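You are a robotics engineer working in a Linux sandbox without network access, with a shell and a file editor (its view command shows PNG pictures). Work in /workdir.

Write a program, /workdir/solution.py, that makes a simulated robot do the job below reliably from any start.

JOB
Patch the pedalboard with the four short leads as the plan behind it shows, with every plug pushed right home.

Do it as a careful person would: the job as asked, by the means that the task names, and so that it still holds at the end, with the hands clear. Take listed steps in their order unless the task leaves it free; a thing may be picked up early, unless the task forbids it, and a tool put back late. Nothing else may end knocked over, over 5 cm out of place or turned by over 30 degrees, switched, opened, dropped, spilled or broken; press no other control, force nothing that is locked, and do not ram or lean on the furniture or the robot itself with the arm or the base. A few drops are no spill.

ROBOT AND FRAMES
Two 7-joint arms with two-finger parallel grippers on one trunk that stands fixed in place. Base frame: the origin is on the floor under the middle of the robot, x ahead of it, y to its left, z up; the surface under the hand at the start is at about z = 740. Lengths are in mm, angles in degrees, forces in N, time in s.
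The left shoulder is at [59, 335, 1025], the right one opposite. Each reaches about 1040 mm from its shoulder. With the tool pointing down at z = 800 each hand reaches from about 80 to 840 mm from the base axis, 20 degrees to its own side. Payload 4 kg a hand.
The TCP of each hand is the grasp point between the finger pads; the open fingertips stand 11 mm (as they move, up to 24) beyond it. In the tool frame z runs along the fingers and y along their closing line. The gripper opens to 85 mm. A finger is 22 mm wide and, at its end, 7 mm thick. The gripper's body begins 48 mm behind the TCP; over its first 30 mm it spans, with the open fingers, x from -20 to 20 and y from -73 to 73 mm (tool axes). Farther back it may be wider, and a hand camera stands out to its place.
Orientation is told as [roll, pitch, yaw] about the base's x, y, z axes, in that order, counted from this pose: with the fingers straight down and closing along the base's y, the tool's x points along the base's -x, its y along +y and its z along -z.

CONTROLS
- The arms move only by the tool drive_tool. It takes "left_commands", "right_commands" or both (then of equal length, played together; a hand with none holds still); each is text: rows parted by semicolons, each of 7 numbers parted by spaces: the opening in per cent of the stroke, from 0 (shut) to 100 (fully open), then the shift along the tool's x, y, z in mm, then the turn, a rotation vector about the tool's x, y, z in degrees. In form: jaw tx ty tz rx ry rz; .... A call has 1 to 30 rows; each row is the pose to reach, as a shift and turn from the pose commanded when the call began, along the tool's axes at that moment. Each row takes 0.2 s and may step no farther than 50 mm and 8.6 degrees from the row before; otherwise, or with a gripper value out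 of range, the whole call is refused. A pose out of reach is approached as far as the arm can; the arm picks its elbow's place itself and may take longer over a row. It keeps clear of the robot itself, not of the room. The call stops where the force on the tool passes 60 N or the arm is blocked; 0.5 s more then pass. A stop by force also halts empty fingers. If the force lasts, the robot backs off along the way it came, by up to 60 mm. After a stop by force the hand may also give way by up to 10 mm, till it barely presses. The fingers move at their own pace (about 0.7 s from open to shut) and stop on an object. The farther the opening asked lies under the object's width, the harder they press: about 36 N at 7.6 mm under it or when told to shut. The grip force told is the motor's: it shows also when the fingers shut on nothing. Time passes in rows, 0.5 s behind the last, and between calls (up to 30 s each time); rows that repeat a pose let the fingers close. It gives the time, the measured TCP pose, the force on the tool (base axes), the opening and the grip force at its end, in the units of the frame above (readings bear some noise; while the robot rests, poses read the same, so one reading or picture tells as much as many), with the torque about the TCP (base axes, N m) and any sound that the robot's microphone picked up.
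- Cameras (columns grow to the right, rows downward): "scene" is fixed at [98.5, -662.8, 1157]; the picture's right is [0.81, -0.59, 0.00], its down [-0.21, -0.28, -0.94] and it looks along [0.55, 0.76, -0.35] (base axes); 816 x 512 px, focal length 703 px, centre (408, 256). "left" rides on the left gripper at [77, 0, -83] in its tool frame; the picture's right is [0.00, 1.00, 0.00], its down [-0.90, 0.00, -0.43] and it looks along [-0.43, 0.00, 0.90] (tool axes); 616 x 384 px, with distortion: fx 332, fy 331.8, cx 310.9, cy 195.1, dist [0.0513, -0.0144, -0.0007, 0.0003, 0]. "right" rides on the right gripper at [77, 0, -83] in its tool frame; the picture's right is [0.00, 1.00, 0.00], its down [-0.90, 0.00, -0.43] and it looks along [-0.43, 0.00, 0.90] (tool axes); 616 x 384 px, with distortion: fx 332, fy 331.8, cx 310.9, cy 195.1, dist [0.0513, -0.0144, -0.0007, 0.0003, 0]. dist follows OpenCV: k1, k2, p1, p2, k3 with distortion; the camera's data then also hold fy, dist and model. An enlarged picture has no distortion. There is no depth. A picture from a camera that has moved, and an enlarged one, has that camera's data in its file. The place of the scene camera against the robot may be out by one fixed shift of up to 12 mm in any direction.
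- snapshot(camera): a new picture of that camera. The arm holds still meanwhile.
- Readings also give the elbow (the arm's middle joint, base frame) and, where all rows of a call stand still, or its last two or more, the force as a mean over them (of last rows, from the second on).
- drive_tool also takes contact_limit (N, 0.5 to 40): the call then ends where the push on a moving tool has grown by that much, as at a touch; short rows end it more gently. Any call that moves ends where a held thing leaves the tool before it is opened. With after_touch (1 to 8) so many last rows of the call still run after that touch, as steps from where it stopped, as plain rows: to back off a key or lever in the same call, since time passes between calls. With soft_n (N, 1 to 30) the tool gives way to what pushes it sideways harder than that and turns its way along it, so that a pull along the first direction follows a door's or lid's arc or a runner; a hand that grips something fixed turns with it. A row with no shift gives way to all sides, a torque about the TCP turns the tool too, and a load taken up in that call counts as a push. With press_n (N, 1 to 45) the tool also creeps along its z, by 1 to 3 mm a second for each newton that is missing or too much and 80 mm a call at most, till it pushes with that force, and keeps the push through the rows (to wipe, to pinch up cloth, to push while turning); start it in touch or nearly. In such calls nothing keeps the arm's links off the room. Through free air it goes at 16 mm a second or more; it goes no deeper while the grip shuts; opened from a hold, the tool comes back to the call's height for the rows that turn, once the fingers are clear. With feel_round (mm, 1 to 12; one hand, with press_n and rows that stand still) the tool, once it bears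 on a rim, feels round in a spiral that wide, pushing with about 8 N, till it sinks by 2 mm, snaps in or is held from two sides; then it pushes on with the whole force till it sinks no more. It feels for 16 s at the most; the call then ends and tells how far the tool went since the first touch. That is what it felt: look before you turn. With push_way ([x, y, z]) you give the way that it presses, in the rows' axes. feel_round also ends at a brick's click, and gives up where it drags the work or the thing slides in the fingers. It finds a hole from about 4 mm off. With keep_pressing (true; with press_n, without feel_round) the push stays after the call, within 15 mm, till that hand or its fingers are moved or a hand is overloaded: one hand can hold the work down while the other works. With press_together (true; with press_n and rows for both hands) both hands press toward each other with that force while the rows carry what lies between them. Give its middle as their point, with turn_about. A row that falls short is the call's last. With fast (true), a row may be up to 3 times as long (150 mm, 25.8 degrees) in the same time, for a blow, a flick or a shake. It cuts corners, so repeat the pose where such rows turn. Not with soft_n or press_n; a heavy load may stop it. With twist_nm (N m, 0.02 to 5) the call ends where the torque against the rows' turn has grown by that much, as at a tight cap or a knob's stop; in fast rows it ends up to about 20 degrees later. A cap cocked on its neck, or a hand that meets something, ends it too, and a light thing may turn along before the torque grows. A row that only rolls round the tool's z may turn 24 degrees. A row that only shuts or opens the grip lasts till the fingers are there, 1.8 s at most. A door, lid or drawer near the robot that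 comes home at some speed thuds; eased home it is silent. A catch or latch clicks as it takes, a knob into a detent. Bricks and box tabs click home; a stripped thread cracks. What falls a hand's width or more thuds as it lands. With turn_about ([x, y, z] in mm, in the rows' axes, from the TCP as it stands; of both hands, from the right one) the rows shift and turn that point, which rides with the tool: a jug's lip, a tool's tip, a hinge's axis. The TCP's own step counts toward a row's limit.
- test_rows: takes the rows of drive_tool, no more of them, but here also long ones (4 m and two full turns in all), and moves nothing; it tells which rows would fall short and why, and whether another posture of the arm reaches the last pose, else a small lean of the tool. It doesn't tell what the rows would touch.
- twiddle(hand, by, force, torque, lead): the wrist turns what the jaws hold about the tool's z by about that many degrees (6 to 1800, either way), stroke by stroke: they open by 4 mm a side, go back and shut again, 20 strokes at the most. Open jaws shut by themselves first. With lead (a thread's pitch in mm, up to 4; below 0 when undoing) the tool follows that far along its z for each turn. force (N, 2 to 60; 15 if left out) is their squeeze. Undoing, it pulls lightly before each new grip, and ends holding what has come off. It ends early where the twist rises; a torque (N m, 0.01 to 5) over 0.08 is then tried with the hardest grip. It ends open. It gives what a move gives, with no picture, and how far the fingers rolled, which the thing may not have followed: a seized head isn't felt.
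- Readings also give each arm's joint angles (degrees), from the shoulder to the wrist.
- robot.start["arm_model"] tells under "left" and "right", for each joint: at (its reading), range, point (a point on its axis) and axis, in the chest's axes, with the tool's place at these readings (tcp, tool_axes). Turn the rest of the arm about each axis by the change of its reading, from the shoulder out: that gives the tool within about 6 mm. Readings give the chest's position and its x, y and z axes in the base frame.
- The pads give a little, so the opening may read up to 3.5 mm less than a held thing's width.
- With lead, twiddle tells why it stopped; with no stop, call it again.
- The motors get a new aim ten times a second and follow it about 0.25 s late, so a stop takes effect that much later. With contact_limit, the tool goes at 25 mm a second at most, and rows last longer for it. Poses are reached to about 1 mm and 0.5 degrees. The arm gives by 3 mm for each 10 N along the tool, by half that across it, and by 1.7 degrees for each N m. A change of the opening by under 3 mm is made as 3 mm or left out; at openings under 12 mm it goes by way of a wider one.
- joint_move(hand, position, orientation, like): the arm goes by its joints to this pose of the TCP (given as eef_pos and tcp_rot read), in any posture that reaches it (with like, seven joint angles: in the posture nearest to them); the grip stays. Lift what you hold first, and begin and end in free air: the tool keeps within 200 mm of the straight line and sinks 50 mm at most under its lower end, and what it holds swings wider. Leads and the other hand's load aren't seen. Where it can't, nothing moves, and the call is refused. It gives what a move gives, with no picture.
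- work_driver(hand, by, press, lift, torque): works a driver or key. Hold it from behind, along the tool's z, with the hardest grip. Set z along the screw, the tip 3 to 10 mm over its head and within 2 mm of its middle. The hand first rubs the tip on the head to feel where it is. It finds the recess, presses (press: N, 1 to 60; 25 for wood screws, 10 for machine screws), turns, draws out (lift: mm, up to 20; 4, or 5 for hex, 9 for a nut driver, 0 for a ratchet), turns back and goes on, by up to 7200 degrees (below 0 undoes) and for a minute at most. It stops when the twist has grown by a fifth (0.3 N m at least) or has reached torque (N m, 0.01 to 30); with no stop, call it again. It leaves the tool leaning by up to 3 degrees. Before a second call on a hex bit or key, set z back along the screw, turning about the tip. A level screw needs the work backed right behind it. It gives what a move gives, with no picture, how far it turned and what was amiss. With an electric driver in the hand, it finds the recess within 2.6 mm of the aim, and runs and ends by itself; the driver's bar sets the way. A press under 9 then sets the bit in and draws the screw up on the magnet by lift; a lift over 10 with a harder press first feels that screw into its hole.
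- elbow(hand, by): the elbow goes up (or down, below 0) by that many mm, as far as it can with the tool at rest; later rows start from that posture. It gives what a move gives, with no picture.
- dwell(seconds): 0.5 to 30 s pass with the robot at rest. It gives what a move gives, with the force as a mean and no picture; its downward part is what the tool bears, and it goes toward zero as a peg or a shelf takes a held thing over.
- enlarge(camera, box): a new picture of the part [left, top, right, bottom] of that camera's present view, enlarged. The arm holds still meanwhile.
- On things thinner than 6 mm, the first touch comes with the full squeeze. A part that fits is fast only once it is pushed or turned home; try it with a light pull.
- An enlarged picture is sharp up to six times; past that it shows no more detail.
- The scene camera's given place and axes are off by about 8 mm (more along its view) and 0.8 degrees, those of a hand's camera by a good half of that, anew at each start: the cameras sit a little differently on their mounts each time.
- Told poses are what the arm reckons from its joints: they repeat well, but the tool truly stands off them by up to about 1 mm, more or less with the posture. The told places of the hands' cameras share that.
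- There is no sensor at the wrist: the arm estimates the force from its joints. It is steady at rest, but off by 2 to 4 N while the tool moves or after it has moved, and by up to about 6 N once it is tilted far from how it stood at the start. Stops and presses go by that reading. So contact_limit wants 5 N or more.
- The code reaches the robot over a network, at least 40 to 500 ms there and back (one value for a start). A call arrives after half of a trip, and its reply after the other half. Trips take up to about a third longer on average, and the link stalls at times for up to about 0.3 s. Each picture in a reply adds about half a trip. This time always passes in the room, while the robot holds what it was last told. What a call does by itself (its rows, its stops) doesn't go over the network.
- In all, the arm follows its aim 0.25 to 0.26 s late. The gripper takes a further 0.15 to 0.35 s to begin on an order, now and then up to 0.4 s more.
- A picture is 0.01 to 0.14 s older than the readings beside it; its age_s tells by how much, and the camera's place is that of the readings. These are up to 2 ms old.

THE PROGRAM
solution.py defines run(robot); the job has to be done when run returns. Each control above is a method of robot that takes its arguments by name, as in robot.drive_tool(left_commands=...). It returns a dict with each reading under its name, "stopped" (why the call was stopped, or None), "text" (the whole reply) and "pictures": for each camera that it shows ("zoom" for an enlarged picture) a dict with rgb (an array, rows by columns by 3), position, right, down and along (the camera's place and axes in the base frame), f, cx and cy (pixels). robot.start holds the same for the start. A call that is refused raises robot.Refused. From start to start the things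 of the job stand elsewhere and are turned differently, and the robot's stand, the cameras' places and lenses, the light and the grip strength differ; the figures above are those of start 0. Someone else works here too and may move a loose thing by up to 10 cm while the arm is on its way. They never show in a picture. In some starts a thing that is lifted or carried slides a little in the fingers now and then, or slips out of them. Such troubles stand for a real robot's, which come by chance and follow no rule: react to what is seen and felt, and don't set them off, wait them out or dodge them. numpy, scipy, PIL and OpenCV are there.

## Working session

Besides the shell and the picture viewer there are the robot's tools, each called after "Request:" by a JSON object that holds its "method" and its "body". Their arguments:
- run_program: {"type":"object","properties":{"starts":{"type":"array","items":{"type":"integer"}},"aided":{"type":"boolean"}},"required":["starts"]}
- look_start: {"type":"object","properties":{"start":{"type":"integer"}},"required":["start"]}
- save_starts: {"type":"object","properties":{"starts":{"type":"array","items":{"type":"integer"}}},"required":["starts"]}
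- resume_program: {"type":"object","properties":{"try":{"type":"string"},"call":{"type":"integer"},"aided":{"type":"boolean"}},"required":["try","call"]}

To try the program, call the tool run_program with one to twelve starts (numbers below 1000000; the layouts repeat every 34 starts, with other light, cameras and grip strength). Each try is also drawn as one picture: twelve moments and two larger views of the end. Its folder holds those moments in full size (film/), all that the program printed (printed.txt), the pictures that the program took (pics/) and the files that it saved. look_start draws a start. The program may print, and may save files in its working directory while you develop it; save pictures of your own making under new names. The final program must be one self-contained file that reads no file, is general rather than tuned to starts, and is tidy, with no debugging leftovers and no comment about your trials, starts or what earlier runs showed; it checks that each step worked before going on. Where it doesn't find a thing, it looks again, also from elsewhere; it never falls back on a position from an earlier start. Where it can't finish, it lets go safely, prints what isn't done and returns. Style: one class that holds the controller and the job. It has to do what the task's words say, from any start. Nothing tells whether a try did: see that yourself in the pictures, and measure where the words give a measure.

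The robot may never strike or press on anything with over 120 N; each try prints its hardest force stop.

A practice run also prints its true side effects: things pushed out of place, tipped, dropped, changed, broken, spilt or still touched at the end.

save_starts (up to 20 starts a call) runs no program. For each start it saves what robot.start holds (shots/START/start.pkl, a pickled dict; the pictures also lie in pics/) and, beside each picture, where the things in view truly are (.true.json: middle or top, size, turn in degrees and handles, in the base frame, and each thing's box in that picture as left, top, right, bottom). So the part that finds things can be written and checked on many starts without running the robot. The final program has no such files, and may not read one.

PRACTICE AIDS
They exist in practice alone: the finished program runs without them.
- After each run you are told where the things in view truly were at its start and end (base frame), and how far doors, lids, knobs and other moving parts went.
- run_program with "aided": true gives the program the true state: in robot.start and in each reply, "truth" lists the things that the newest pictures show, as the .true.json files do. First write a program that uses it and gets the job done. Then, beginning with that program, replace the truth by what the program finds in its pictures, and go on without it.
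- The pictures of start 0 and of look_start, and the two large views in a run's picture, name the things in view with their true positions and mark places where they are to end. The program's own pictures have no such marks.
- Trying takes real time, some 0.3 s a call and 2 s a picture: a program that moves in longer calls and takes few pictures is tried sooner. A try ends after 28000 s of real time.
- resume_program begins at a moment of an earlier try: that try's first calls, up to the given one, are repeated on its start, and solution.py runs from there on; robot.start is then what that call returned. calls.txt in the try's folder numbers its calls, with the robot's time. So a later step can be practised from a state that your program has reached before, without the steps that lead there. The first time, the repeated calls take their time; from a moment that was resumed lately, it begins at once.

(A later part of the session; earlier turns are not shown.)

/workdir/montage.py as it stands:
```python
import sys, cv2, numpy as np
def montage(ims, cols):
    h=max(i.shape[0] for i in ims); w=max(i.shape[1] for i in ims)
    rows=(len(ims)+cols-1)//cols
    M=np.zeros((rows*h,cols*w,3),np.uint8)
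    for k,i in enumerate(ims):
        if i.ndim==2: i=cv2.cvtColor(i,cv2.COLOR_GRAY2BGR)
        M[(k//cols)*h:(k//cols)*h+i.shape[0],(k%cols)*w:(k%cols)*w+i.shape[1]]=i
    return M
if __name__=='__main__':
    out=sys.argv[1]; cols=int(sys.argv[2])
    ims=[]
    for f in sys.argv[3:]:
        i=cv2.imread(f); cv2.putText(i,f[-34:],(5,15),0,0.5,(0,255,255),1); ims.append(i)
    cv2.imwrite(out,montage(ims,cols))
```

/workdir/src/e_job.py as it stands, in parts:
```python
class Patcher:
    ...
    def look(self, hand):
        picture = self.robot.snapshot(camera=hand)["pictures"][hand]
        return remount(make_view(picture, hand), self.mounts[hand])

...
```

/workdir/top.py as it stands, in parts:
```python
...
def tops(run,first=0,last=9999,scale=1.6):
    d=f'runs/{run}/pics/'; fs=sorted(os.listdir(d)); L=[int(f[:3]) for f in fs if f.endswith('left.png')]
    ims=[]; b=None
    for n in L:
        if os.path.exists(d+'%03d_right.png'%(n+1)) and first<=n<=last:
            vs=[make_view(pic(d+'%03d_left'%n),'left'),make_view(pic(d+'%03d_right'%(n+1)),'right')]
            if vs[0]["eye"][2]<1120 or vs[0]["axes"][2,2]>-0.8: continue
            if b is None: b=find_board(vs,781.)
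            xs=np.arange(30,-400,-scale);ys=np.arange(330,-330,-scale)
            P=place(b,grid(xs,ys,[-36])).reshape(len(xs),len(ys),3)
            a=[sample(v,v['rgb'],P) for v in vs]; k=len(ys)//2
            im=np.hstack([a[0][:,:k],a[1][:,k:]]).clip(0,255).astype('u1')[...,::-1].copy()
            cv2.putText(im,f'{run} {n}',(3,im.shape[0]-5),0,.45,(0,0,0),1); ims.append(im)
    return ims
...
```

Request:
{"method": "run_program", "body": {"starts": [7,9,11,20,5,33], "aided": true}}

```text
start 7: the program ran to its end; ended at 602 s after 400 calls; force stops 0; side effects: none; picture: runs/013_start7/film.png
truly, at the start (base frame, mm): red patch lead middle [511.0, -18.0, 743.0]; red jack plug middle [522.0, 189.0, 747.0], turned 157.0 degrees; red jack plug middle [502.0, -224.0, 747.0], turned 166.0 degrees; yellow patch lead middle [595.0, -7.0, 743.0]; yellow jack plug middle [597.0, 200.0, 747.0], turned 174.0 degrees; yellow jack plug middle [593.0, -214.0, 747.0], turned 3.0 degrees; green patch lead middle [631.0, -16.0, 743.0]; green jack plug middle [631.0, 191.0, 747.0], turned 163.0 degrees; green jack plug middle [631.0, -223.0, 747.0], turned 21.0 degrees; purple patch lead middle [692.0, 67.0, 743.0]; purple jack plug middle [715.0, 272.0, 748.0], turned 89.0 degrees; purple jack plug middle [667.0, -139.0, 747.0], turned 21.0 degrees; green blade switch middle [533.0, -345.0, 763.0], turned -90.0 degrees; red scrap tray middle [598.0, 320.0, 756.0], turned -90.0 degrees; cream switch tip middle [508.0, -410.0, 748.0], turned -90.0 degrees; blue shielding can middle [575.0, 515.0, 841.0], turned -90.0 degrees
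truly, at the end (base frame, mm): red patch lead middle [607.0, 5.0, 771.0]; red jack plug middle [699.0, 122.0, 781.0], turned -82.0 degrees; red jack plug middle [715.0, -106.0, 781.0], turned -86.0 degrees; yellow patch lead middle [608.0, -151.0, 765.0]; yellow jack plug middle [712.0, -58.0, 781.0], turned -85.0 degrees; yellow jack plug middle [723.0, -219.0, 781.0], turned -88.0 degrees; green patch lead middle [607.0, -85.0, 762.0]; green jack plug middle [707.0, 8.0, 781.0], turned -85.0 degrees; green jack plug middle [720.0, -171.0, 781.0], turned -88.0 degrees; purple patch lead middle [587.0, 102.0, 763.0]; purple jack plug middle [696.0, 170.0, 781.0], turned -85.0 degrees; purple jack plug middle [704.0, 56.0, 781.0], turned -86.0 degrees; green blade switch middle [533.0, -345.0, 763.0], turned -90.0 degrees; cream switch tip middle [508.0, -410.0, 748.0], turned -90.0 degrees; red scrap tray middle [598.0, 320.0, 756.0], turned -90.0 degrees; red pickguard middle [672.0, -418.0, 763.0], turned -90.0 degrees
not done: []
t 601.5

start 9: the program ran to its end; ended at 646 s after 384 calls; force stops 0; side effects: none; picture: runs/013_start9/film.png
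truly, at the start (base frame, mm): red patch lead middle [463.0, -33.0, 743.0]; red jack plug middle [463.0, 174.0, 747.0], turned 160.0 degrees; red jack plug middle [462.0, -240.0, 747.0], turned 169.0 degrees; yellow patch lead middle [525.0, -22.0, 743.0]; yellow jack plug middle [519.0, 185.0, 747.0], turned 176.0 degrees; yellow jack plug middle [530.0, -229.0, 747.0], turned 5.0 degrees; green patch lead middle [582.0, -36.0, 743.0]; green jack plug middle [593.0, 171.0, 747.0], turned 160.0 degrees; green jack plug middle [571.0, -243.0, 747.0], turned 15.0 degrees; purple patch lead middle [632.0, -20.0, 743.0]; purple jack plug middle [631.0, 187.0, 747.0], turned 174.0 degrees; purple jack plug middle [632.0, -227.0, 747.0], turned 3.0 degrees; green blade switch middle [483.0, -345.0, 763.0], turned -90.0 degrees; pedalboard middle [725.0, 2.0, 781.0], turned -90.0 degrees; cream switch tip middle [458.0, -410.0, 748.0], turned -90.0 degrees; red scrap tray middle [548.0, 320.0, 756.0], turned -90.0 degrees
truly, at the end (base frame, mm): red patch lead middle [550.0, 39.0, 770.0]; red jack plug middle [650.0, 149.0, 781.0], turned -85.0 degrees; red jack plug middle [650.0, -79.0, 781.0], turned -92.0 degrees; yellow patch lead middle [540.0, -117.0, 765.0]; yellow jack plug middle [650.0, -31.0, 781.0], turned -89.0 degrees; yellow jack plug middle [650.0, -193.0, 781.0], turned -96.0 degrees; green patch lead middle [543.0, -51.0, 762.0]; green jack plug middle [650.0, 35.0, 781.0], turned -89.0 degrees; green jack plug middle [650.0, -145.0, 781.0], turned -93.0 degrees; purple patch lead middle [537.0, 136.0, 762.0]; purple jack plug middle [650.0, 197.0, 781.0], turned -87.0 degrees; purple jack plug middle [650.0, 83.0, 781.0], turned -91.0 degrees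; green blade switch middle [483.0, -345.0, 763.0], turned -90.0 degrees; red scrap tray middle [548.0, 320.0, 756.0], turned -90.0 degrees; cream switch tip middle [458.0, -410.0, 748.0], turned -90.0 degrees
not done: []
t 644.7

start 11: the program ran to its end; ended at 784 s after 460 calls; force stops 0; side effects: none; picture: runs/013_start11/film.png
truly, at the start (base frame, mm): red patch lead middle [496.0, -131.0, 743.0]; red jack plug middle [454.0, 71.0, 747.0], turned 172.0 degrees; red jack plug middle [538.0, -334.0, 747.0], turned -179.0 degrees; yellow patch lead middle [589.0, -131.0, 743.0]; yellow jack plug middle [597.0, 76.0, 747.0], turned 172.0 degrees; yellow jack plug middle [580.0, -338.0, 747.0], turned 1.0 degrees; green patch lead middle [639.0, -104.0, 743.0]; green jack plug middle [634.0, 103.0, 747.0], turned 165.0 degrees; green jack plug middle [645.0, -311.0, 747.0], turned 20.0 degrees; purple patch lead middle [675.0, -106.0, 743.0]; purple jack plug middle [675.0, 101.0, 747.0], turned 174.0 degrees; purple jack plug middle [675.0, -313.0, 747.0], turned 3.0 degrees; green blade switch middle [533.0, -445.0, 763.0], turned -90.0 degrees; red scrap tray middle [598.0, 220.0, 756.0], turned -90.0 degrees; cream switch tip middle [508.0, -510.0, 748.0], turned -90.0 degrees; blue shielding can middle [575.0, 415.0, 841.0], turned -90.0 degrees
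truly, at the end (base frame, mm): red patch lead middle [603.0, -88.0, 771.0]; red jack plug middle [697.0, 27.0, 781.0], turned -84.0 degrees; red jack plug middle [708.0, -201.0, 781.0], turned -87.0 degrees; yellow patch lead middle [600.0, -244.0, 766.0]; yellow jack plug middle [706.0, -153.0, 781.0], turned -87.0 degrees; yellow jack plug middle [713.0, -315.0, 781.0], turned -90.0 degrees; green patch lead middle [600.0, -178.0, 763.0]; green jack plug middle [703.0, -87.0, 781.0], turned -87.0 degrees; green jack plug middle [711.0, -267.0, 781.0], turned -89.0 degrees; purple patch lead middle [585.0, 9.0, 762.0]; purple jack plug middle [695.0, 75.0, 781.0], turned -86.0 degrees; purple jack plug middle [700.0, -39.0, 781.0], turned -88.0 degrees; green blade switch middle [533.0, -445.0, 763.0], turned -90.0 degrees; cream switch tip middle [508.0, -510.0, 748.0], turned -90.0 degrees; red scrap tray middle [598.0, 220.0, 756.0], turned -90.0 degrees
a move ended early: stopped in row 2 (left hand): the held thing left the tool; the commanded pose is now the measured one
not done: []
t 783.2

start 20: the program ran to its end; ended at 603 s after 403 calls; force stops 0; side effects: none; picture: runs/013_start20/film.png
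truly, at the start (base frame, mm): red patch lead middle [497.0, -30.0, 743.0]; red jack plug middle [504.0, 176.0, 747.0], turned 158.0 degrees; red jack plug middle [491.0, -237.0, 747.0], turned 167.0 degrees; yellow patch lead middle [551.0, -9.0, 743.0]; yellow jack plug middle [551.0, 197.0, 747.0], turned 172.0 degrees; yellow jack plug middle [549.0, -217.0, 747.0], turned 4.0 degrees; green patch lead middle [644.0, 87.0, 745.0]; green jack plug middle [703.0, 284.0, 748.0], turned -2.0 degrees; green jack plug middle [576.0, -108.0, 747.0], turned 165.0 degrees; purple patch lead middle [621.0, 6.0, 743.0]; purple jack plug middle [608.0, 213.0, 747.0], turned 176.0 degrees; purple jack plug middle [630.0, -200.0, 747.0], turned -1.0 degrees; red scrap tray middle [548.0, 320.0, 756.0], turned -90.0 degrees; green blade switch middle [483.0, -345.0, 763.0], turned -90.0 degrees; blue shielding can middle [525.0, 515.0, 841.0], turned -90.0 degrees; pedalboard middle [742.0, -10.0, 781.0], turned -91.0 degrees
truly, at the end (base frame, mm): red patch lead middle [565.0, 28.0, 771.0]; red jack plug middle [666.0, 137.0, 781.0], turned -89.0 degrees; red jack plug middle [664.0, -91.0, 781.0], turned -93.0 degrees; yellow patch lead middle [554.0, -128.0, 765.0]; yellow jack plug middle [665.0, -43.0, 781.0], turned -90.0 degrees; yellow jack plug middle [663.0, -205.0, 781.0], turned -92.0 degrees; green patch lead middle [554.0, 136.0, 762.0]; green jack plug middle [667.0, 185.0, 781.0], turned -88.0 degrees; green jack plug middle [666.0, 71.0, 781.0], turned -91.0 degrees; purple patch lead middle [557.0, -71.0, 764.0]; purple jack plug middle [665.0, 23.0, 781.0], turned -90.0 degrees; purple jack plug middle [664.0, -157.0, 781.0], turned -92.0 degrees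; green blade switch middle [483.0, -345.0, 763.0], turned -90.0 degrees; red scrap tray middle [545.0, 321.0, 756.0], turned -91.0 degrees; cream switch tip middle [458.0, -410.0, 748.0], turned -90.0 degrees
not done: []
t 603.0

start 5: the program ran to its end; ended at 659 s after 428 calls; force stops 0; side effects: none; picture: runs/013_start5/film.png
truly, at the start (base frame, mm): red patch lead middle [501.0, -116.0, 743.0]; red jack plug middle [496.0, 90.0, 747.0], turned 161.0 degrees; red jack plug middle [506.0, -323.0, 747.0], turned 170.0 degrees; yellow patch lead middle [565.0, -103.0, 743.0]; yellow jack plug middle [555.0, 103.0, 747.0], turned 177.0 degrees; yellow jack plug middle [574.0, -310.0, 747.0], turned 6.0 degrees; green patch lead middle [610.0, -95.0, 743.0]; green jack plug middle [607.0, 111.0, 747.0], turned 164.0 degrees; green jack plug middle [614.0, -302.0, 747.0], turned 19.0 degrees; purple patch lead middle [663.0, -118.0, 743.0]; purple jack plug middle [678.0, 88.0, 747.0], turned 170.0 degrees; purple jack plug middle [648.0, -325.0, 747.0], turned -1.0 degrees; green blade switch middle [533.0, -445.0, 763.0], turned -90.0 degrees; cream switch tip middle [508.0, -510.0, 748.0], turned -90.0 degrees; red pickguard middle [672.0, -518.0, 763.0], turned -90.0 degrees; pickguard rest middle [691.0, -503.0, 751.0], turned -90.0 degrees
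truly, at the end (base frame, mm): red patch lead middle [610.0, -70.0, 770.0]; red jack plug middle [715.0, 36.0, 781.0], turned -90.0 degrees; red jack plug middle [705.0, -192.0, 781.0], turned -94.0 degrees; yellow patch lead middle [593.0, -225.0, 766.0]; yellow jack plug middle [707.0, -144.0, 781.0], turned -92.0 degrees; yellow jack plug middle [700.0, -306.0, 781.0], turned -94.0 degrees; green patch lead middle [599.0, -159.0, 763.0]; green jack plug middle [710.0, -78.0, 781.0], turned -92.0 degrees; green jack plug middle [702.0, -258.0, 781.0], turned -94.0 degrees; purple patch lead middle [601.0, 28.0, 762.0]; purple jack plug middle [717.0, 84.0, 781.0], turned -89.0 degrees; purple jack plug middle [712.0, -30.0, 781.0], turned -93.0 degrees; green blade switch middle [533.0, -445.0, 763.0], turned -90.0 degrees; red scrap tray middle [598.0, 220.0, 756.0], turned -90.0 degrees; cream switch tip middle [508.0, -510.0, 748.0], turned -90.0 degrees
a hand did not reach its place
not done: []
t 658.4

start 33: the program ran to its end; ended at 670 s after 408 calls; force stops 0; side effects: none; picture: runs/013_start33/film.png
truly, at the start (base frame, mm): red patch lead middle [523.0, 82.0, 743.0]; red jack plug middle [512.0, 288.0, 747.0], turned 163.0 degrees; red jack plug middle [534.0, -125.0, 747.0], turned 172.0 degrees; yellow patch lead middle [597.0, 69.0, 743.0]; yellow jack plug middle [598.0, 276.0, 747.0], turned 175.0 degrees; yellow jack plug middle [596.0, -138.0, 747.0], turned 3.0 degrees; green patch lead middle [631.0, 77.0, 743.0]; green jack plug middle [634.0, 284.0, 747.0], turned 160.0 degrees; green jack plug middle [628.0, -130.0, 747.0], turned 22.0 degrees; purple patch lead middle [676.0, 96.0, 743.0]; purple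 jack plug middle [680.0, 303.0, 747.0], turned 173.0 degrees; purple jack plug middle [672.0, -111.0, 747.0], turned 2.0 degrees; green blade switch middle [533.0, -245.0, 763.0], turned -90.0 degrees; red scrap tray middle [598.0, 420.0, 756.0], turned -90.0 degrees; cream switch tip middle [508.0, -310.0, 748.0], turned -90.0 degrees; blue shielding can middle [575.0, 615.0, 841.0], turned -90.0 degrees
truly, at the end (base frame, mm): red patch lead middle [604.0, 120.0, 770.0]; red jack plug middle [705.0, 230.0, 781.0], turned -88.0 degrees; red jack plug middle [703.0, 2.0, 781.0], turned -91.0 degrees; yellow patch lead middle [592.0, -35.0, 765.0]; yellow jack plug middle [703.0, 50.0, 781.0], turned -89.0 degrees; yellow jack plug middle [702.0, -112.0, 781.0], turned -96.0 degrees; green patch lead middle [596.0, 31.0, 762.0]; green jack plug middle [704.0, 116.0, 781.0], turned -90.0 degrees; green jack plug middle [702.0, -64.0, 781.0], turned -92.0 degrees; purple patch lead middle [591.0, 219.0, 762.0]; purple jack plug middle [705.0, 278.0, 781.0], turned -84.0 degrees; purple jack plug middle [704.0, 164.0, 781.0], turned -91.0 degrees; green blade switch middle [533.0, -245.0, 763.0], turned -90.0 degrees; red scrap tray middle [598.0, 420.0, 756.0], turned -90.0 degrees; cream switch tip middle [508.0, -310.0, 748.0], turned -90.0 degrees
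not done: []
t 669.3
```

```bash
cd /workdir; python3 rep.py 013 170
```

```text
== 013_start11 ['not done: []', 't 783.2']
  board  [ 708. -120.4 781. 2.6] ([7 ->  [ 707.8 -120.7 781. 2.6]  0p 1.00 -0.9 | 2p 0.99 -0.6 | 6g 0.96 -0.6 | 3g 1.00 -0.8 | 7y 0.76 -1.2 | 4y 0.98 -0.9 | 1r 0.99 -1.0 | 5r 1.00 -1.2 [0, 1, 2, 3, 4, 5, 6, 7]
   89 t139 touch r d [ 1.2 0.4 5.4 -0. 0. -0.4] F [0.7 1. 2. ] 27.5 stopped in row 5 (right hand): the force [ -69.1 -175.7 -15.5] [-88.7 0. 0. ] 
   91 t142 grip r d [ 1.9 -0.4 11.9 -0. -0.1 -0.2] F [-0.3 -0.2 2.2] 0.0 stopped in row 2 (right hand): the held [ -69.1 -175.7 -15.5] [-88.7 0. 0. ] ([648.0, -311.0, 747.0]
   137 t222 grip l d [ 0.1 -1.1 4.2 0.2 0.4 0.2] F [-0.4 -1.2 2.6] 0.0 stopped in row 2 (left hand): the held t [-34.1 209.4 -10.5] [90. 0. 24.] ([679.0, 101.0, 747.0], 90) 
   164 t267 grip l d [-0.5 -0. -0.8 0. -0. 0.3] F [-0. 0.3 2.1] 11.9 [-37.1 182.2 -10.2] [71.5 0. 27. ] ([678.0, 70.0, 747.0], 90) 
   171 t277 TROUBLE a move ended early: stopped in row 2 (left hand): the held thing left the tool; the commanded pose is now the measured one ['stopped in row 2 (left hand)
   338 t568 hold l d [-0.5 0.1 0.7 -0. -0.4 2.1] F [-4.8 5.7 27.5] 0.0 stopped in row 7 (left hand): the arm wa [ 19.9 -47. 49. ] [ 2.7 -5. 35. ] 
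== 013_start20 ['not done: []', 't 603.0']
  board  [671.9 -9.1 780.5 -1.1] ([7 ->  [670.5 -10.1 780.5 -0.4]  0g 1.00 0.5 | 2g 1.00 0.5 | 6p 1.00 0.1 | 3p 1.00 0.8 | 7y 0.80 0.1 | 4y 0.99 0.2 | 1r 1.00 0.5 | 5r 1.00 0.5 [0, 1, 2, 3, 4, 5, 6, 7]
   103 t139 CAUGHT ('green', np.float64(205.0)) 
   110 t155 touch r d [-0.4 -0.2 3.6 0.3 -0.2 -0.1] F [-0.3 -0.7 1.8] 28.1 stopped in row 5 (right hand): the force [-237.3 12.2 -15.5] [-149.3 0. 0. ] 
   113 t165 pulled r d [-34.7 -54.3 0. 0.3 0.2 -0.1] F [ 0.5 0.8 -0.2] 13.5 [-155.2 -53.3 -4.6] [-122.1 -0.1 -0.1] ([740.0, -11.0, 781.0], -91.0)
== 013_start33 ['not done: []', 't 669.3']
  board  [707. 82.6 781.3 -0.5] ([77 ->  [707.6 82.5 781.3 -0.6]  0p 0.99 0.5 | 2p 1.00 0.8 | 6g 0.98 0.7 | 3g 0.99 0.7 | 7y 0.87 -0.8 | 4y 0.99 0.5 | 1r 0.99 0.4 | 5r 1.00 0.2 [0, 1, 2, 3, 4, 5, 6, 7]
   43 t52 touch r d [ 0.5 -0.5 12. 0. 0. -0.1] F [ 2. -1.5 0.9] 28.0 stopped in row 4 (right hand): the force [-220. -196.1 -15.5] [-95.7 0. 0. ] 
   162 t244 hold r d [ 1.2 -1.3 0.7 0.3 -0.8 -1.9] F [-2. -6.2 28.2] 0.0 stopped in row 7 (right hand): the arm w [19.9 47. 49. ] [ -0.5 -5. -35. ] 
== 013_start5 ['not done: []', 't 658.4']
  board  [ 711.7 -108.9 780.7 -2.3]  ->  [ 713.2 -110.3 780.7 -2.5]  0p 0.99 2.6 | 2p 1.00 2.8 | 6g 0.98 1.3 | 3g 1.00 2.9 | 7y 0.79 0.1 | 4y 1.00 0.7 | 1r 1.00 2.4 | 5r 1.00 0.7 [0, 1, 2, 3, 4, 5, 6, 7]
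   0 t0 UNWIND [34.6, 36.0, 74.6, 85.1, -34.7, 85.0, -139.8] 
   116 t170 TROUBLE a hand did not reach its place ['right hand out of reach, approached as far as the arm can: row 1 (row 1: joint 4 at its end (1 is at the shoulder); shor
   126 t183 CAUGHT ('purple', np.float64(-200.0)) 
   136 t211 pulled l d [-30.8 57.8 -0.6 -0.1 0.2 0.4] F [ 0.1 -1.9 -0.1] 13.7 [-196.4 126.9 -9.6] [118.6 -0.1 5.8] ([783.0, -114.0, 781.0], -92.0)
   239 t369 hold l d [ 0.7 0.2 0.5 -0.3 -0.9 2.2] F [-2.9 4.4 26.4] 0.0 stopped in row 7 (left hand): the arm wa [ 19.9 -11. 49. ] [-2.5 -5. 35. ] 
   304 t469 hold l d [ 0.8 0.1 0.5 -0.1 -1.2 2.6] F [-3.2 4.4 27.2] 0.0 stopped in row 7 (left hand): the arm wa [ 19.9 -47. 49. ] [-2.5 -5. 35. ] 
== 013_start7 ['not done: []', 't 601.5']
  board  [715.1 -23.2 781.1 3.4] ([7 ->  [712.2 -24.6 781.1 4. ]  0p 1.00 -1.5 | 2p 0.99 -1.4 | 6g 0.96 -0.4 | 3g 1.00 -1.5 | 7y 0.75 -1.2 | 4y 0.98 -0.3 | 1r 0.99 -1.5 | 5r 0.99 -0.8 [0, 1, 2, 3, 4, 5, 6, 7]
   103 t139 CAUGHT ('purple', np.float64(142.5)) 
   113 t164 pulled r d [-30.5 -56.7 -0.3 -0.3 0.4 0. ] F [-0.5 0.4 -0.4] 13.9 [-125. -65.6 -10.1] [-117.6 0.2 -2.6] ([784.0, -19.0, 781.0], -86.0)
   195 t288 align r 2 purple 0.66 [-1.2 -0.1 20. 4.8 -0.3] corr [ 0.9 -1.5 2.1 -0. 4.6 -2.9] err [-0.2 0.3 -0.9] {2}
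   198 t290 align r 2 purple 0.65 [-1.5 0.5 19. 4.8 -0.8] corr [ 1.1 -0.4 -0.2 -0.2 0.1 -0.1] err [-0.6 0.4 -0.5] {2}
== 013_start9 ['not done: []', 't 644.7']
  board  [654.1 0.7 781.4 -0.1] ([72 ->  [654.4 0.8 781.4 0. ]  0p 0.98 -0.6 | 2p 0.99 -0.2 | 6g 1.00 0.5 | 3g 0.99 -0.4 | 7y 0.90 -0.6 | 4y 1.00 0.4 | 1r 0.99 -0.6 | 5r 1.00 -0.1 [0, 1, 2, 3, 4, 5, 6, 7]
   116 t177 grip r d [-0.3 -0.4 -1.9 -0. 0.3 -0.2] F [ 0.3 0.6 -2.2] 12.8 [ -32.4 -215.7 -10.5] [-89.7 0. -24. ] ([632.0, -227.0, 747.0], 90) 
   301 t505 align l 4 yellow 0.69 [-0.7 -0.4 20. 4.8 0.1] corr [ 2.8 2. 1.7 -0.1 4.6 -0.3] err [-0.2 -0.9 -0.1] {4}
   304 t507 align l 4 yellow 0.68 [-0.7 -1. 18.7 4.5 0. ] corr [ 0.1 -0.2 -0.8 0.1 0.4 0.2] err [-0.6 -0.9 0.2] {4}
```

```bash
cd /workdir && sq() { sed -E 's/ +/ /g' | cut -c1-$1; }; grep -E 'touch|grip' runs/013_start11/log.txt | sed -n '9,34p' | sq 200 | sed 's/stopped in row . (.* hand): the/STOP/'; echo; grep -B3 -A1 'out of reach' runs/013_start5/detail.txt | sq 300 | head -8; grep -E 'touch|grip' runs/013_start9/log.txt | sed -n '13,16p' | sq 200;  grep -A3 -E '^(42|43) ' runs/013_start33/detail.txt | sq 250
```

```text
83 t130 touch l d [ 0.6 -0.5 -1.6 -0.3 0. -0. ] F [-0.6 0.7 3. ] 27.5 [-64.8 212.1 -15.5] [91.5 0. 0. ] 
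85 t134 grip l d [ 2. 1. -0.9 0.2 -0. 0.1] F [0.8 0.3 1.8] 13.6 [-64.8 212.1 -15.5] [91.5 0. 0. ] ([636.0, 103.0, 747.0], 90) 
89 t139 touch r d [ 1.2 0.4 5.4 -0. 0. -0.4] F [0.7 1. 2. ] 27.5 STOP force [ -69.1 -175.7 -15.5] [-88.7 0. 0. ] 
91 t142 grip r d [ 1.9 -0.4 11.9 -0. -0.1 -0.2] F [-0.3 -0.2 2.2] 0.0 STOP held [ -69.1 -175.7 -15.5] [-88.7 0. 0. ] ([648.0, -311.0, 747.0], 90) 
110 t176 touch l d [-0. 0.6 -1.7 -0.2 0. 0.1] F [-0.7 -0.4 5. ] 27.5 [-256.1 192.8 -15.5] [97.1 0. 0. ] 
112 t178 grip l d [-0.2 0.8 -1.1 -0.2 0. -0. ] F [-0.1 -0.9 1.3] 13.6 [-256.1 192.8 -15.5] [97.1 0. 0. ] ([442.0, 75.0, 747.0], 90) 
116 t184 touch r d [ 0.8 0.3 -2. -0.1 0.3 -0.2] F [-1.1 -0.1 5.5] 27.9 [ -86.2 -142.4 -15.5] [-51.2 0. 0. ] 
118 t186 grip r d [ 0.5 -0.1 -1.5 -0.1 0.3 -0.1] F [-0.5 -0.2 3. ] 13.6 [ -86.2 -142.4 -15.5] [-51.2 0. 0. ] ([637.0, -277.0, 747.0], 90) 
135 t218 touch l d [-0.1 -0. -1.9 0.2 0.3 -0.2] F [-1.3 -2. 1.3] 21.8 STOP force [-34.1 209.4 -10.5] [90. 0. 24.] 
137 t222 grip l d [ 0.1 -1.1 4.2 0.2 0.4 0.2] F [-0.4 -1.2 2.6] 0.0 STOP held t [-34.1 209.4 -10.5] [90. 0. 24.] ([679.0, 101.0, 747.0], 90) 
143 t231 touch r d [-0.6 0.1 -1.9 0. -0.1 -0.2] F [-1.3 -0.6 2.5] 21.8 [ -46.5 -177.7 -13.1] [-90.4 0. -9. ] 
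145 t234 grip r d [-0.7 0.2 -2. 0. -0.1 -0.1] F [-0.3 -0.5 -0.8] 13.6 [ -46.5 -177.7 -13.1] [-90.4 0. -9. ] ([672.0, -313.0, 747.0], 90) 
162 t265 touch l d [-0.9 -0. -2.1 0. 0. 0.2] F [-0.8 -0.4 3.6] 21.8 [-37.1 182.2 -10.2] [71.5 0. 27. ] 
164 t267 grip l d [-0.5 -0. -0.8 0. -0. 0.3] F [-0. 0.3 2.1] 11.9 [-37.1 182.2 -10.2] [71.5 0. 27. ] ([678.0, 70.0, 747.0], 90) 
168 t273 touch r d [-0. 0.5 -2.3 -0.2 0.2 -0.3] F [-0.6 -1.1 4.1] 28.9 [-127.9 -192.4 -15.5] [-90. 0. 0.] 
170 t275 grip r d [-0.3 0.5 -1.3 -0.3 0.3 -0.2] F [-0.3 -0.4 0.9] 13.6 [-127.9 -192.4 -15.5] [-90. 0. 0.] ([589.0, -331.0, 747.0], 90) 
187 t305 touch l d [ 0.4 -0. -2. -0.1 -0. 0.4] F [0.5 0. 3.4] 20.7 [-36.9 182.6 -10.2] [70.7 0. 27. ] 
189 t307 grip l d [ 0.3 -0. -1.8 -0. 0. 0.4] F [ 1.7 -0.5 0.1] 13.3 [-36.9 182.6 -10.2] [70.7 0. 27. ] ([678.0, 70.0, 747.0], 90) 
193 t313 touch r d [ 0.4 0.7 -2. 0. 0. -0.2] F [-1.5 1.1 4.2] 27.9 [-129.3 -191.8 -15.5] [-91.2 0. 0. ] 
195 t315 grip r d [-0.5 -0.6 -1.4 0. -0.1 -0.1] F [-1.6 0. 1.8] 13.9 [-129.3 -191.8 -15.5] [-91.2 0. 0. ] ([588.0, -331.0, 747.0], 90) 
217 t356 touch l d [-0. -0.2 -1.4 0.3 -0.3 -0.2] F [0.6 2.5 3.5] 27.9 [-117.1 187.3 -14. ] [ 93.3 -10. 0. ] 
219 t359 grip l d [ 0.2 0.1 -1.1 0.3 -0.2 -0.2] F [1.6 1.4 0.5] 13.9 [-117.1 187.3 -14. ] [ 93.3 -10. 0. ] ([580.0, 80.0, 747.0], 90) 
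249 t414 touch r d [ 0.9 -0.1 -2.1 0.3 -0. -0. ] F [ 0.5 -0.4 3.1] 27.5 [-158.6 -105.6 -14. ] [-79.4 -10. 0. ] 
251 t418 grip r d [ 0.4 0. -1.4 0.3 0.1 -0. ] F [ 0.4 -0.9 0.1] 13.6 [-158.6 -105.6 -14. ] [-79.4 -10. 0. ] ([559.0, -249.0, 747.0], 90) 
280 t468 touch r d [ 0.6 -0.1 -2. -0. -0.1 -0. ] F [ 1. -2.3 4.1] 28.6 [-255.9 -190. -14. ] [-89.4 -10. 0. ] 
282 t470 grip r d [-0.1 -0.2 -1.4 -0.1 -0.1 0.1] F [ 0.1 -0.5 1.7] 13.9 [-255.9 -190. -14. ] [-89.4 -10. 0. ] ([462.0, -338.0, 747.0], 90) 

115 168.8 drive_tool {'right_commands': 7}
 l [673.1, 75.0, 766.0] [-8.9, 0.2, 85.7] F [0.1, -1.4, 1.3] 14.0 [21.0, 58.4, -5.9, 65.6, 10.5, 48.0, 64.0]
 r [709.1, -302.5, 852.9] [-13.8, 0.2, -82.5] F [-0.9, 0.2, 0.9] 20.9 [2.4, 79.0, -15.7, 2.8, 16.5, 112.0, 94.5]
 !! None ['right hand out of reach, approached as far as the arm can: row 6 (row 6: joint 4 at its end (1 is at the shoulder); short by 18.0 mm and 7.0 degrees)']
116 169.5 drive_tool {'right_commands': 2}
 l [673.1, 74.9, 766.0] [-8.9, 0.2, 85.7] F [0.1, -1.3, 1.3] 14.0 [21.0, 58.4, -5.9, 65.7, 10.5, 48.0, 64.0]
 r [709.0, -302.5, 852.8] [-13.8, 0.2, -82.5] F [-0.6, 0.8, 0.9] 20.9 [2.5, 79.2, -15.7, 2.3, 16.5, 112.3, 94.6]
 !! None ['right hand out of reach, approached as far as the arm can: row 1 (row 1: joint 4 at its end (1 is at the shoulder); short by 18.0 mm and 7.0 degrees)']
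108 t167 touch l d [ 0.2 0.1 -3.1 0.2 -0. 0.1] F [-2. -0.9 1. ] 20.8 [-33.3 172.7 -10.5] [87.2 0. 24. ] 
110 t169 grip l d [ 0.3 0.1 -2. 0.2 -0. 0.1] F [-1.8 -1.4 -0.4] 13.2 [-33.3 172.7 -10.5] [87.2 0. 24. ] ([632.0, 187.0, 747.0], 91) 
114 t175 touch r d [-0.8 0.1 -3.3 0.2 -0.1 0. ] F [-0.6 0.6 0.2] 20.4 [ -32.4 -215.7 -10.5] [-89.7 0. -24. ] 
116 t177 grip r d [-0.3 -0.4 -1.9 -0. 0.3 -0.2] F [ 0.3 0.6 -2.2] 12.8 [ -32.4 -215.7 -10.5] [-89.7 0. -24. ] ([632.0, -227.0, 747.0], 90) 
42 50.6 drive_tool {'right_commands': 4}
 l [511.8, 273.4, 764.7] [-0.5, 0.0, 92.4] F [-1.6, -1.0, 4.4] 14.0 [-8.0, 44.7, -22.8, 104.4, 27.8, 35.9, 56.0]
 r [485.1, -111.5, 784.6] [0.1, 0.0, -95.7] F [1.7, -0.9, 0.3] 28.0 [26.8, 41.8, -0.5, 99.4, 0.7, 38.7, 56.6]
43 52.3 drive_tool {'contact_limit': 8.0, 'right_commands': 4}
 l [511.8, 273.1, 764.7] [-0.6, 0.1, 92.4] F [-0.5, -2.3, 2.2] 13.6 [-8.0, 44.7, -22.8, 104.5, 27.8, 35.8, 56.0]
 r [485.7, -112.0, 777.8] [0.1, 0.0, -95.7] F [2.0, -1.5, 0.9] 28.0 [26.6, 42.5, -0.6, 99.5, 0.8, 37.9, 56.5]
 !! stopped in row 4 (right hand): the force on the tool changed by as much as was asked; the commanded pose now lies on the row's line, as far along as the tool got ["stopped in row 4 (right hand): the force on the tool changed by as much as was ask
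```

```bash
cd /workdir && cat > cpics.py <<'E'
# pictures of a run between two call numbers: python3 cpics.py run a b cols [scale]
import sys,os,cv2,json,re
from montage import montage
run,a,b,cols=sys.argv[1],int(sys.argv[2]),int(sys.argv[3]),int(sys.argv[4]); sc=float(sys.argv[5]) if len(sys.argv)>5 else .75
calls=[l for l in open(f'runs/{run}/calls.txt') if re.match(r'\s*\d+',l)]
shots=[int(re.match(r'\s*(\d+)',l).group(1)) for l in calls if 'snapshot' in l or 'enlarge' in l]
fs=sorted(f for f in os.listdir(f'runs/{run}/pics') if f.endswith('.png') and not f.startswith('000'))
assert len(fs)==len(shots),(len(fs),len(shots))
ims=[]
for n,f in zip(shots,fs):
    if a<=n<=b:
        i=cv2.resize(cv2.imread(f'runs/{run}/pics/'+f)[::-1,::-1],None,fx=sc,fy=sc,interpolation=cv2.INTER_AREA); cv2.putText(i,f'{run} call {n} {f[:-4]}',(4,14),0,.45,(0,255,255),1); ims.append(i)
cv2.imwrite(sys.argv[6] if len(sys.argv)>6 else 'v/a.png',montage(ims,cols)); print(len(ims))
E
head -3 runs/013_start5/calls.txt | cut -c1-150; python3 cpics.py 013_start5 102 116 3 .75 v/a1.png; python3 cpics.py 013_start33 25 49 3 .75 v/a2.png; python3 -c "
import cv2,numpy as np
cv2.imwrite('v/a.png',np.vstack([cv2.imread('v/a1.png'),cv2.imread('v/a2.png')]))"
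```

```text
1 15.2 s joint_move
2 16.2 s drive_tool
3 16.2 s snapshot
5
7
```

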